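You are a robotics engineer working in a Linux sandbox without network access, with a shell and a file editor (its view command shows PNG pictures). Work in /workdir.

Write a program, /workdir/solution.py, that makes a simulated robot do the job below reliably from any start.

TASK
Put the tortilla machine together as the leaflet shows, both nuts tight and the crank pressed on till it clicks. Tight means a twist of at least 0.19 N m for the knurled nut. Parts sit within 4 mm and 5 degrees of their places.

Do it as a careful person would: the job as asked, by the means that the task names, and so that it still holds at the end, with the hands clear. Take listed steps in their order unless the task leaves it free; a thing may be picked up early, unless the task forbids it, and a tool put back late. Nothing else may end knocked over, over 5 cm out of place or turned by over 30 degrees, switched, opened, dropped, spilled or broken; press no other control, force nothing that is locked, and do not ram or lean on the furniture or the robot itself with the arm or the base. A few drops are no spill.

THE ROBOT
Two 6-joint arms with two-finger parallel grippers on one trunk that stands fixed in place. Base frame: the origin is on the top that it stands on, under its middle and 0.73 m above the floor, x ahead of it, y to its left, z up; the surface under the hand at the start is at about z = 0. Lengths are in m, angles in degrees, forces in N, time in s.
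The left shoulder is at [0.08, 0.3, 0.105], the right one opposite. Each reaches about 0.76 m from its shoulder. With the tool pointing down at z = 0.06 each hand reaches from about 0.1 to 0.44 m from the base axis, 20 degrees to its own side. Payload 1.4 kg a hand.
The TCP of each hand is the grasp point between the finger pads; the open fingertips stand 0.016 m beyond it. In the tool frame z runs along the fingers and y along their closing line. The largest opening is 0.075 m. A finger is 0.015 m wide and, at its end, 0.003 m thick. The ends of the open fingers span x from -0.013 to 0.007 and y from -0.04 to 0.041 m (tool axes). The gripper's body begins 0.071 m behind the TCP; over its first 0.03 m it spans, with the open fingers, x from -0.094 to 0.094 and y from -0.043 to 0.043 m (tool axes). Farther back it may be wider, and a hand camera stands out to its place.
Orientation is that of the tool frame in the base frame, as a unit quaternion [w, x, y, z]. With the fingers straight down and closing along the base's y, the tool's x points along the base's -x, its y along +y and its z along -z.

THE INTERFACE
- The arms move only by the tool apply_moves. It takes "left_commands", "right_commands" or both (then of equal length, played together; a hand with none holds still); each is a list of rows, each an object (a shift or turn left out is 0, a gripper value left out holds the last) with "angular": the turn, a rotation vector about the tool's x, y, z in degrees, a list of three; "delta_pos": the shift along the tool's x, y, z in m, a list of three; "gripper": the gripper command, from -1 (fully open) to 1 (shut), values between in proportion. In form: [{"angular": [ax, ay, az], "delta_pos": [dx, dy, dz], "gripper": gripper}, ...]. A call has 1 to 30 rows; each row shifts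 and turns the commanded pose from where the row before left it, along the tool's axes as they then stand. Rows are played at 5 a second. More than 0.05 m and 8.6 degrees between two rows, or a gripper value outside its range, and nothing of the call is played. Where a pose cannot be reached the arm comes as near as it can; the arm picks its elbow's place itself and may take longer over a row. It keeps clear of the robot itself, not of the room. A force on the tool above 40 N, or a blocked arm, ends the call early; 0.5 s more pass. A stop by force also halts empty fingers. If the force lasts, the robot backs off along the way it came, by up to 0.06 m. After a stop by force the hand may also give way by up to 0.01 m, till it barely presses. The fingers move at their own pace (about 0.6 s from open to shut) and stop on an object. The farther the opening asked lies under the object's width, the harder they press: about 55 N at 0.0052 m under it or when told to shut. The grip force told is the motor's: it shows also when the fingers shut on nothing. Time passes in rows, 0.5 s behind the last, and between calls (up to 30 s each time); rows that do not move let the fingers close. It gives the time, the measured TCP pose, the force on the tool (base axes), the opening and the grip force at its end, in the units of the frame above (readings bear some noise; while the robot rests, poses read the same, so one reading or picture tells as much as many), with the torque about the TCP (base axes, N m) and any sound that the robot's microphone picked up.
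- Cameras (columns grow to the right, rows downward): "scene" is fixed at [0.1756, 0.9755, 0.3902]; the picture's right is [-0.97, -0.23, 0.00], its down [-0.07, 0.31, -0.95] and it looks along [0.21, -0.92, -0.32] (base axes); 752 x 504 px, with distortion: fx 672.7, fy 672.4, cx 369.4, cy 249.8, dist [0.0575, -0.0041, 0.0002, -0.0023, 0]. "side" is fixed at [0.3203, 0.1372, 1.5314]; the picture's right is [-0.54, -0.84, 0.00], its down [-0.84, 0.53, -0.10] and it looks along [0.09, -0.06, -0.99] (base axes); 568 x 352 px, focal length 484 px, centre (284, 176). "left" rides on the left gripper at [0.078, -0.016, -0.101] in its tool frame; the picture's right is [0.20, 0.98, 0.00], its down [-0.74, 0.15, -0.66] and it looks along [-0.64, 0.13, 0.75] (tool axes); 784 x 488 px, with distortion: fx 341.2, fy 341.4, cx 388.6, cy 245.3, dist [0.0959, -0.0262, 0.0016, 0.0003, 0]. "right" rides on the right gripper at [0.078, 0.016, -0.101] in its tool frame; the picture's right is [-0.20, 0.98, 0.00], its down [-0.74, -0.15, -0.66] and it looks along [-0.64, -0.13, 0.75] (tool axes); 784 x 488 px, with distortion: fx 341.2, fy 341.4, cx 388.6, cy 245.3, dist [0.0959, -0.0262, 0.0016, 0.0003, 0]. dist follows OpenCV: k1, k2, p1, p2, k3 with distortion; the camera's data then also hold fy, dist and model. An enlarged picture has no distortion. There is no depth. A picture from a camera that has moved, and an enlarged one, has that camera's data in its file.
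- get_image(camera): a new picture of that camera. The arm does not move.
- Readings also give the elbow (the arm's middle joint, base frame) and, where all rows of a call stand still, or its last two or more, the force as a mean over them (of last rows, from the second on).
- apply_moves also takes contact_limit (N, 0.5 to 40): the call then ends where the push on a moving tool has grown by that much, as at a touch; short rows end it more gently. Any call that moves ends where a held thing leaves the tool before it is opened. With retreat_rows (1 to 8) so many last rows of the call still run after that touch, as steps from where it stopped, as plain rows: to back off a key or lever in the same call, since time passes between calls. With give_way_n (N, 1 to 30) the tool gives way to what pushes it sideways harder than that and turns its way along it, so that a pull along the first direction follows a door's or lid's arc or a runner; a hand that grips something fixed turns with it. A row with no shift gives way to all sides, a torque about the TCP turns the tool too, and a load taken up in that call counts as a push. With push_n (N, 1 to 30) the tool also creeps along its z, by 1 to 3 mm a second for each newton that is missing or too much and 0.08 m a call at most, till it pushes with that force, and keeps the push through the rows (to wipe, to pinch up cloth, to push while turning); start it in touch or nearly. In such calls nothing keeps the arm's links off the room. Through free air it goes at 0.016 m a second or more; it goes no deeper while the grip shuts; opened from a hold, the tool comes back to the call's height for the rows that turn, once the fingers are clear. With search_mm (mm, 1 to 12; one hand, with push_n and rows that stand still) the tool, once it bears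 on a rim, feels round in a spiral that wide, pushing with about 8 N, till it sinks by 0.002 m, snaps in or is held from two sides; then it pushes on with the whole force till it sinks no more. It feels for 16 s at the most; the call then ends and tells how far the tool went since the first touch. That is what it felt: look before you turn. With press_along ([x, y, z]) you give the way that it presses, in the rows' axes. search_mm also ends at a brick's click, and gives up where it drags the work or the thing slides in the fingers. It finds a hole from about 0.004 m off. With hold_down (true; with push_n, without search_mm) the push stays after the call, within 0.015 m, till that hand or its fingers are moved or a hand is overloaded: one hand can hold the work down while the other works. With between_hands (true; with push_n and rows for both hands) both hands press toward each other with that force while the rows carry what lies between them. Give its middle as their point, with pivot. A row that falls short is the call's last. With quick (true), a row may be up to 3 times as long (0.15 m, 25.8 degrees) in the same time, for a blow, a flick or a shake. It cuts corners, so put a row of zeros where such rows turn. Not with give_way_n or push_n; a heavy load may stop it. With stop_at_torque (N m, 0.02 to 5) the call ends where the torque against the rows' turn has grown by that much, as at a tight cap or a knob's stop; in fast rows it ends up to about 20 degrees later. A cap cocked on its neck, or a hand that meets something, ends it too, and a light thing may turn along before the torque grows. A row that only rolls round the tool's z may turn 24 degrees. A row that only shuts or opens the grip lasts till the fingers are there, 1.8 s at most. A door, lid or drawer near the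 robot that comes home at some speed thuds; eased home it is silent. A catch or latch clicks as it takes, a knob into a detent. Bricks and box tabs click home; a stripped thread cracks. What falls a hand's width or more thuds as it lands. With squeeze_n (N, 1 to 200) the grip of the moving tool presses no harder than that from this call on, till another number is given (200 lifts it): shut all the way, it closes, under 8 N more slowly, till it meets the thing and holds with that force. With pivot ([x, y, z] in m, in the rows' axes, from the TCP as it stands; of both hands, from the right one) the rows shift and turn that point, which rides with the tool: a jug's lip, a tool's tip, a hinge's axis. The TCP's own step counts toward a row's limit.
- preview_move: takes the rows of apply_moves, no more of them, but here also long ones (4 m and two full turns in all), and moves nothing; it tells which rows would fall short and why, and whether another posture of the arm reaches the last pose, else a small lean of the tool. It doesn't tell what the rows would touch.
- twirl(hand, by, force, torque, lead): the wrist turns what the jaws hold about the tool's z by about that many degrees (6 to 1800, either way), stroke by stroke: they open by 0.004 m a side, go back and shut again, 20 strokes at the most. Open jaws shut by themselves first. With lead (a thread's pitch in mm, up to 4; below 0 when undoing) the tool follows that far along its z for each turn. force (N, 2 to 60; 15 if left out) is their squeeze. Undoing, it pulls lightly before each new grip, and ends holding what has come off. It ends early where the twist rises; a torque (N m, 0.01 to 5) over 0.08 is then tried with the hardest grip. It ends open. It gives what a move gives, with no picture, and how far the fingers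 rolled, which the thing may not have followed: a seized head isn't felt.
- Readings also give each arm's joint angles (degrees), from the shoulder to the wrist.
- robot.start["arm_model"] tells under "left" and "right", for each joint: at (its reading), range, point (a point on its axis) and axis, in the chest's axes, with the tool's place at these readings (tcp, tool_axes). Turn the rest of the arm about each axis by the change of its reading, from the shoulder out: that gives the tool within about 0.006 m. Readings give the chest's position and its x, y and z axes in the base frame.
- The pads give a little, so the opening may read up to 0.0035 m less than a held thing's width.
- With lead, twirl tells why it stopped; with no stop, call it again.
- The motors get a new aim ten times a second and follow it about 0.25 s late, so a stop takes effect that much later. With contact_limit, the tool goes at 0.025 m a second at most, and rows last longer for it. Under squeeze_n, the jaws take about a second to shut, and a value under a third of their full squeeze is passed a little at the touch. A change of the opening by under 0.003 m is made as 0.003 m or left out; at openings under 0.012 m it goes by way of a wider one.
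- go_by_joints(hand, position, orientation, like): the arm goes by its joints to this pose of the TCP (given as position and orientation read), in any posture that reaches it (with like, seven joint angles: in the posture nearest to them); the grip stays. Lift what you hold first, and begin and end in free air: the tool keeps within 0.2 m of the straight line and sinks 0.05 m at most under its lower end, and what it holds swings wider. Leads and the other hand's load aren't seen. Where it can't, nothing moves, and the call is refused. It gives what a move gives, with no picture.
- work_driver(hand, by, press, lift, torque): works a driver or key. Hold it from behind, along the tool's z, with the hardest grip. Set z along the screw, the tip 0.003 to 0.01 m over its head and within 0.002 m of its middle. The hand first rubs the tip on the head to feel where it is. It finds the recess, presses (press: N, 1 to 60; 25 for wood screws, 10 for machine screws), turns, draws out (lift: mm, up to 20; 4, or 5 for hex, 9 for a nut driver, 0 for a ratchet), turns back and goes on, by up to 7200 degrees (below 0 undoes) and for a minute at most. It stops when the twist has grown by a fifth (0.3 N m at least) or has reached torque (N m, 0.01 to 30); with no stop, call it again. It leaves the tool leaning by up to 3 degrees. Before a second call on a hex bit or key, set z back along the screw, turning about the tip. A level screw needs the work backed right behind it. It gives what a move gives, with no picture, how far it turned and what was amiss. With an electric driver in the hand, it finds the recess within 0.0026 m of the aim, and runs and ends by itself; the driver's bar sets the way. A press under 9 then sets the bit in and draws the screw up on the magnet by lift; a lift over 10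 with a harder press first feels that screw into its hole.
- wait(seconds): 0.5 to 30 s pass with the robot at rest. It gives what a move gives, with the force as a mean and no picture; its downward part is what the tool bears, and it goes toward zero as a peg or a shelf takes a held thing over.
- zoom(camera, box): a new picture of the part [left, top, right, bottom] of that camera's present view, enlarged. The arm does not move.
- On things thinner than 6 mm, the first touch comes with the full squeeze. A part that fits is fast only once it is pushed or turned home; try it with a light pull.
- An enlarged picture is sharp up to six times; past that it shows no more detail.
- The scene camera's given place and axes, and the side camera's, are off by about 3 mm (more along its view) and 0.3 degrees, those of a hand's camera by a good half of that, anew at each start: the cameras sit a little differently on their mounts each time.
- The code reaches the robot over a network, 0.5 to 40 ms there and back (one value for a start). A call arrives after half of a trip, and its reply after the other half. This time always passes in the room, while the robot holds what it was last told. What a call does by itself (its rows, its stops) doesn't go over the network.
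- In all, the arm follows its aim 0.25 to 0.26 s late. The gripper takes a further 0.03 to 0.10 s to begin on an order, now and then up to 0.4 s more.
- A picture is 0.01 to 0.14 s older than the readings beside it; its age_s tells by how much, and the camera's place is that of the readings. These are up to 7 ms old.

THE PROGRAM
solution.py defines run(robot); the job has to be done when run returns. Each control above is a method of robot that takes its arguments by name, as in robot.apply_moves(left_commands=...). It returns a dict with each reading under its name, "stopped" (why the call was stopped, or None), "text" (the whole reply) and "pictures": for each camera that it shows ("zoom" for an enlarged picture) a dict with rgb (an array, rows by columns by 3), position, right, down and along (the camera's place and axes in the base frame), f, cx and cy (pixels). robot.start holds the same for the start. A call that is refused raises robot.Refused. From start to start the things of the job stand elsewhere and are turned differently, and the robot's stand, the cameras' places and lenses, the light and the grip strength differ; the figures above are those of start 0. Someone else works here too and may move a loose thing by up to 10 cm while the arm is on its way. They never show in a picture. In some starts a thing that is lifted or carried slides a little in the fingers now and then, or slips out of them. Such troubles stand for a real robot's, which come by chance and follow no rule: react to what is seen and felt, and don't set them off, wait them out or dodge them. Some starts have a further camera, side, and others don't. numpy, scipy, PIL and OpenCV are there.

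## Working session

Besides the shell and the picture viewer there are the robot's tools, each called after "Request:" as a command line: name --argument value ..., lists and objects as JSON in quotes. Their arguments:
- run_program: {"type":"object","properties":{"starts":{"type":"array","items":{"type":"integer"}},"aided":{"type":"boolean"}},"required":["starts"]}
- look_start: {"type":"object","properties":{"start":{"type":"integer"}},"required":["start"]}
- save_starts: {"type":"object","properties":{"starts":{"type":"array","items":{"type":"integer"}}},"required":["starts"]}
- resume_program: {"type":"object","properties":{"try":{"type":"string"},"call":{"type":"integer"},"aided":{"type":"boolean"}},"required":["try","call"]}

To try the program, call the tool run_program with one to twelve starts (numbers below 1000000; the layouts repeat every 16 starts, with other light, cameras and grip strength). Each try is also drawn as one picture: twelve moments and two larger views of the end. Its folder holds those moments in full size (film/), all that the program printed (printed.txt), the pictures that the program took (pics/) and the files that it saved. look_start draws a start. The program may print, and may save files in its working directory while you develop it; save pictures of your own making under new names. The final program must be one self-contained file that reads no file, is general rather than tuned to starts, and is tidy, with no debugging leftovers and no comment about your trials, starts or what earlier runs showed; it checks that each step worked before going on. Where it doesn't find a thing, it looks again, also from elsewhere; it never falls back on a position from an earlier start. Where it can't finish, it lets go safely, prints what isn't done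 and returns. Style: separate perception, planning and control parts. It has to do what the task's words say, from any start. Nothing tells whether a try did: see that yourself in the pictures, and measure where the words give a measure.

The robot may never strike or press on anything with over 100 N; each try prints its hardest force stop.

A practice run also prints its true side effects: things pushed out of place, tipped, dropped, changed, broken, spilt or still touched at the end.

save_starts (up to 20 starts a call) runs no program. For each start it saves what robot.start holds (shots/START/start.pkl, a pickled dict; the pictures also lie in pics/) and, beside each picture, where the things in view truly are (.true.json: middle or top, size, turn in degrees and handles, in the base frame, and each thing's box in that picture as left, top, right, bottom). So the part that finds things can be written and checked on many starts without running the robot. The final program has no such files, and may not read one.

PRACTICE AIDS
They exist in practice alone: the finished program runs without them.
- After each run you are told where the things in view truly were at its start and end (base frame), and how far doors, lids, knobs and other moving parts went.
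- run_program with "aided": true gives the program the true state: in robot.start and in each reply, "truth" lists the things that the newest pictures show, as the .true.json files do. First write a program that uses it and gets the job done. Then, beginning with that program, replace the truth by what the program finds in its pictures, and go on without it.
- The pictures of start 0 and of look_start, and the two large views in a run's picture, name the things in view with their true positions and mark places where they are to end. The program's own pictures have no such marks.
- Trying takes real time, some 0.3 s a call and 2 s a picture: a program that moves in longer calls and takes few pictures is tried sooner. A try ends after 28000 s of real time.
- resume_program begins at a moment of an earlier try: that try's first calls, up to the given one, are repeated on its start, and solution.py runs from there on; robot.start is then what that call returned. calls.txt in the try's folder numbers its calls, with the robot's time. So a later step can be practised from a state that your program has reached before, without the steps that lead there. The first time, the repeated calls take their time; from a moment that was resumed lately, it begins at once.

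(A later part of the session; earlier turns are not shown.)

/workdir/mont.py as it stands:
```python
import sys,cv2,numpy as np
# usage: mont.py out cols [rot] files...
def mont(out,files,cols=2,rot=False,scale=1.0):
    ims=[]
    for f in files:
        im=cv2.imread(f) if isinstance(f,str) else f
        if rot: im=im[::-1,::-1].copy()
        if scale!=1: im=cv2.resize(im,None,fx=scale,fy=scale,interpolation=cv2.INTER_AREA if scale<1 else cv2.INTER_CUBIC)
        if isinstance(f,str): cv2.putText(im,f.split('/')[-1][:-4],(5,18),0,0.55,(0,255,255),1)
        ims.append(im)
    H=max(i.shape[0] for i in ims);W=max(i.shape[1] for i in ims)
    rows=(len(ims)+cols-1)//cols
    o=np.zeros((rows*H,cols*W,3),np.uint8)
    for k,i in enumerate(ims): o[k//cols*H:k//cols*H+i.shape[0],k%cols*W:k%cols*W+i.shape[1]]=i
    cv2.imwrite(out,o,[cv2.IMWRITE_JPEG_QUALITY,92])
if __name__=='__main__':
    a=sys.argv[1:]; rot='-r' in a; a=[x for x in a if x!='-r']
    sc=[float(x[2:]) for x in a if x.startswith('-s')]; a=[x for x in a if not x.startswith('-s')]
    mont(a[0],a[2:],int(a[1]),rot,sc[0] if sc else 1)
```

Request:
run_program --starts '[8]'

```text
start 8: the program ran to its end; ended at 134 s after 131 calls; force stops 1, the hardest at 50 N; side effects: none; picture: runs/008_start8/film.png
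truly, at the start (base frame, m): tortilla machine frame middle [0.325, 0.045, 0.062], turned -90.0 degrees; white roller middle [0.375, 0.353, 0.035], turned -180.0 degrees; blue roller middle [0.295, 0.364, 0.035], turned -180.0 degrees; bearing bar middle [0.44, 0.24, 0.022], turned -90.0 degrees; bearing bar middle [0.44, 0.188, 0.022], turned -90.0 degrees; gear guard middle [0.469, 0.385, 0.058], turned 0.0 degrees; dough hopper middle [0.475, -0.177, 0.034], turned -95.0 degrees; hopper lid middle [0.506, -0.371, 0.025], turned -35.0 degrees; tortilla slide middle [0.349, -0.159, 0.023], turned -95.0 degrees; knurled nut middle [0.345, 0.2, 0.016], turned -90.0 degrees; knurled nut middle [0.289, 0.2, 0.016], turned -90.0 degrees; machine crank middle [0.338, -0.316, 0.018], turned -5.0 degrees; parts board middle [0.38, 0.315, 0.02], turned -90.0 degrees; parts board middle [0.399, -0.239, 0.004], turned -95.0 degrees; tortilla machine leaflet middle [0.625, 0.3, 0.133], turned -90.0 degrees; glass cloth middle [0.665, -0.192, 0.151], its own corners [[0.763, -0.255, 0.049], [0.587, -0.117, 0.047], [0.576, -0.129, 0.05], [0.745, -0.27, 0.05]], 13% lying open
truly, at the end (base frame, m): tortilla machine frame middle [0.325, 0.045, 0.062], turned -90.0 degrees; white roller middle [0.375, 0.353, 0.035], turned -180.0 degrees; blue roller middle [0.295, 0.364, 0.035], turned -180.0 degrees; bearing bar middle [0.44, 0.24, 0.022], turned -90.0 degrees; bearing bar middle [0.44, 0.188, 0.022], turned -90.0 degrees; gear guard middle [0.469, 0.385, 0.058], turned 0.0 degrees; dough hopper middle [0.475, -0.177, 0.034], turned -95.0 degrees; hopper lid middle [0.506, -0.371, 0.025], turned -35.0 degrees; tortilla slide middle [0.349, -0.159, 0.023], turned -95.0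 degrees; knurled nut middle [0.345, 0.2, 0.016], turned -90.0 degrees; knurled nut middle [0.289, 0.2, 0.016], turned -90.0 degrees; machine crank middle [0.338, -0.316, 0.018], turned -5.0 degrees; parts board middle [0.399, -0.239, 0.004], turned -95.0 degrees; pot cloth middle [0.656, -0.434, 0.222], its own corners [[0.739, -0.352, 0.134], [0.563, -0.482, 0.12], [0.57, -0.512, 0.143], [0.751, -0.377, 0.127]], 14% lying open; parts board middle [0.38, 0.315, 0.02], turned -90.0 degrees; second towel arm middle [0.657, -0.303, 0.28], turned to 75.8 degrees (shut 0.0, open 122.0)
truly, parts that move: second towel arm turns from 0 (shut) to 122 (open) degrees: 77 at the start, 72.2 to 78 on the way, 75.8 at the end; lowest towel arm turns from 0 (shut) to 122 (open) degrees: 42 at the start, 42 to 42 on the way, 42 at the end; third towel arm turns from 0 (shut) to 122 (open) degrees: 117 at the start, 117 to 117 on the way, 117 at the end
9, -1.6, -5.9] None J [14.9, 10.4, 0.0, 70.6, 64.1, 90.1, 0.7]
right goto [ 0.3514 -0.3203  0.24  ] err [1.9632 1.2574 1.    ] [-0.05 -0.78  0.24] F [2.9, 1.1, 3.1] None J [-3.7, -13.6, 0.0, 94.0, 63.8, 90.0, 0.0]
right goto [ 0.3514 -0.3203  0.0992] err [-0.3368  0.4574  2.2193] [ 0.24 -0.5  -0.22] F [0.5, -0.9, 1.5] None J [-3.6, 9.0, 0.0, 99.5, 66.0, 89.5, -3.5]
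right goto [ 0.2872 -0.3196  0.0934] err [-0.7448 -0.7607  0.6913] [0.08 1.06 0.41] F [2.9, 1.8, 1.7] None J [-8.4, -42.6, 0.0, 146.7, 32.3, 83.8, -6.3]
right goto [ 0.3129 -0.2797  0.0975] err [-1.6534 -1.1766 -3.0453] [-0.12 -0.15  0.13] F [-3.3, -3.2, -2.7] None J [21.1, -10.7, 0.0, 123.8, 59.4, 129.6, 78.4]
right goto [ 0.3264 -0.3434  0.104 ] err [-0.5975  1.6748 -0.9756] [-0.38  0.01 -0.4 ] F [-2.4, 2.2, -1.6] None J [-18.2, -5.3, 0.0, 114.8, 63.4, 61.0, -75.9]
right goto [ 0.3233 -0.3354  0.0967] err [1.2626 0.6109 1.3776] [ 0.61 -0.02  0.28] F [-3.8, 1.7, -2.2] None J [-18.2, -4.5, 0.0, 115.5, 64.4, 87.9, 81.6]
right goto [ 0.3317 -0.2951  0.0975] err [ -4.9908 -34.8895   1.1468] [-10.97  -0.42 126.22] F [1.2, -0.4, 0.7] None J [-15.9, -10.1, 0.0, 120.6, 64.6, 88.3, 117.5]
right goto [ 0.3267 -0.33    0.24  ] err [-1.1 -0.5 -2.9] [-0.21  0.28 -0.5 ] F [-0.5, -1.4, -1.3] None J [-6.2, -18.4, 0.0, 97.7, 65.9, 90.6, 0.5]
right goto [ 0.4743 -0.3693  0.24  ] err [-0.8509  2.2546  2.2   ] [ 0.15 -0.39  0.53] F [-6.8, 1.3, -6.9] None J [-9.3, 14.3, 0.0, 65.5, 64.9, 89.6, -0.2]
right goto [ 0.4915 -0.3721  0.1098] err [0.248  0.6303 4.2065] [ 0.29 -0.37  0.27] F [-2.1, 0.5, 0.5] None J [-9.5, 28.0, 0.0, 72.1, 59.7, 89.8, 0.4]
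right goto [ 0.4247 -0.3591  0.0914] err [ 1.4034 -0.0957 -1.6982] [ 0.06  0.47 -0.47] F [5.2, -2.1, 2.2] None J [-8.6, -11.1, 0.0, 138.0, -1.4, 91.5, 1.0]
right goto [ 0.47   -0.3328  0.1049] err [ 0.0112 -1.0162 25.2158] [-1.4  -7.28  6.72] F [0.4, 0.6, 2.0] stopped in row 7 (right hand): the arm was blocked; the commanded pose is now the measured one J [3.2, 4.8, 0.0, 106.4, 31.1, 118.9, 38.0]
right goto [ 0.4559 -0.4034  0.1   ] err [-4.5769 -1.6727 -3.2923] [-0.17  0.74 -0.4 ] F [0.5, 0.6, -0.8] None J [-24.9, 10.4, 0.0, 105.6, 34.6, 55.3, -45.1]
['rollers', 'rollers', 'rollers', 'rollers', 'rollers', 'guard', 'guard', 'guard', 'guard', 'bars', 'bars', 'bars', 'bars', 'nuts', 'nuts', 'slide', 'slide', 'slide', 'slide', 'slide', 'hopper', 'hopper', 'hopper', 'hopper', 'hopper', 'hopper', 'crank', 'crank', 'crank', 'crank', 'crank', 'crank', 'lid', 'lid', 'lid', 'lid']
```

```bash
cd /workdir; python3 - <<'E'
import pickle,cv2
from mont import mont
P=pickle.load(open('runs/008_start8/pics.pkl','rb'))
def im(i):
    a=P[i][3]['rgb'][::-1,::-1,::-1].copy(); cv2.putText(a,str(i),(5,25),0,0.8,(0,255,255),2); return a
mont('v/a.jpg',[im(i) for i in (0,1,2,3,5,7)],2)
mont('v/b.jpg',[im(i) for i in (8,9,10,11,13,14)],2)
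mont('v/c.jpg',[im(i) for i in (15,16,20,21,22,23)],2)
mont('v/d.jpg',[im(i) for i in (26,28,29,32,33,35)],2)
E
```

```text
(no output)
```

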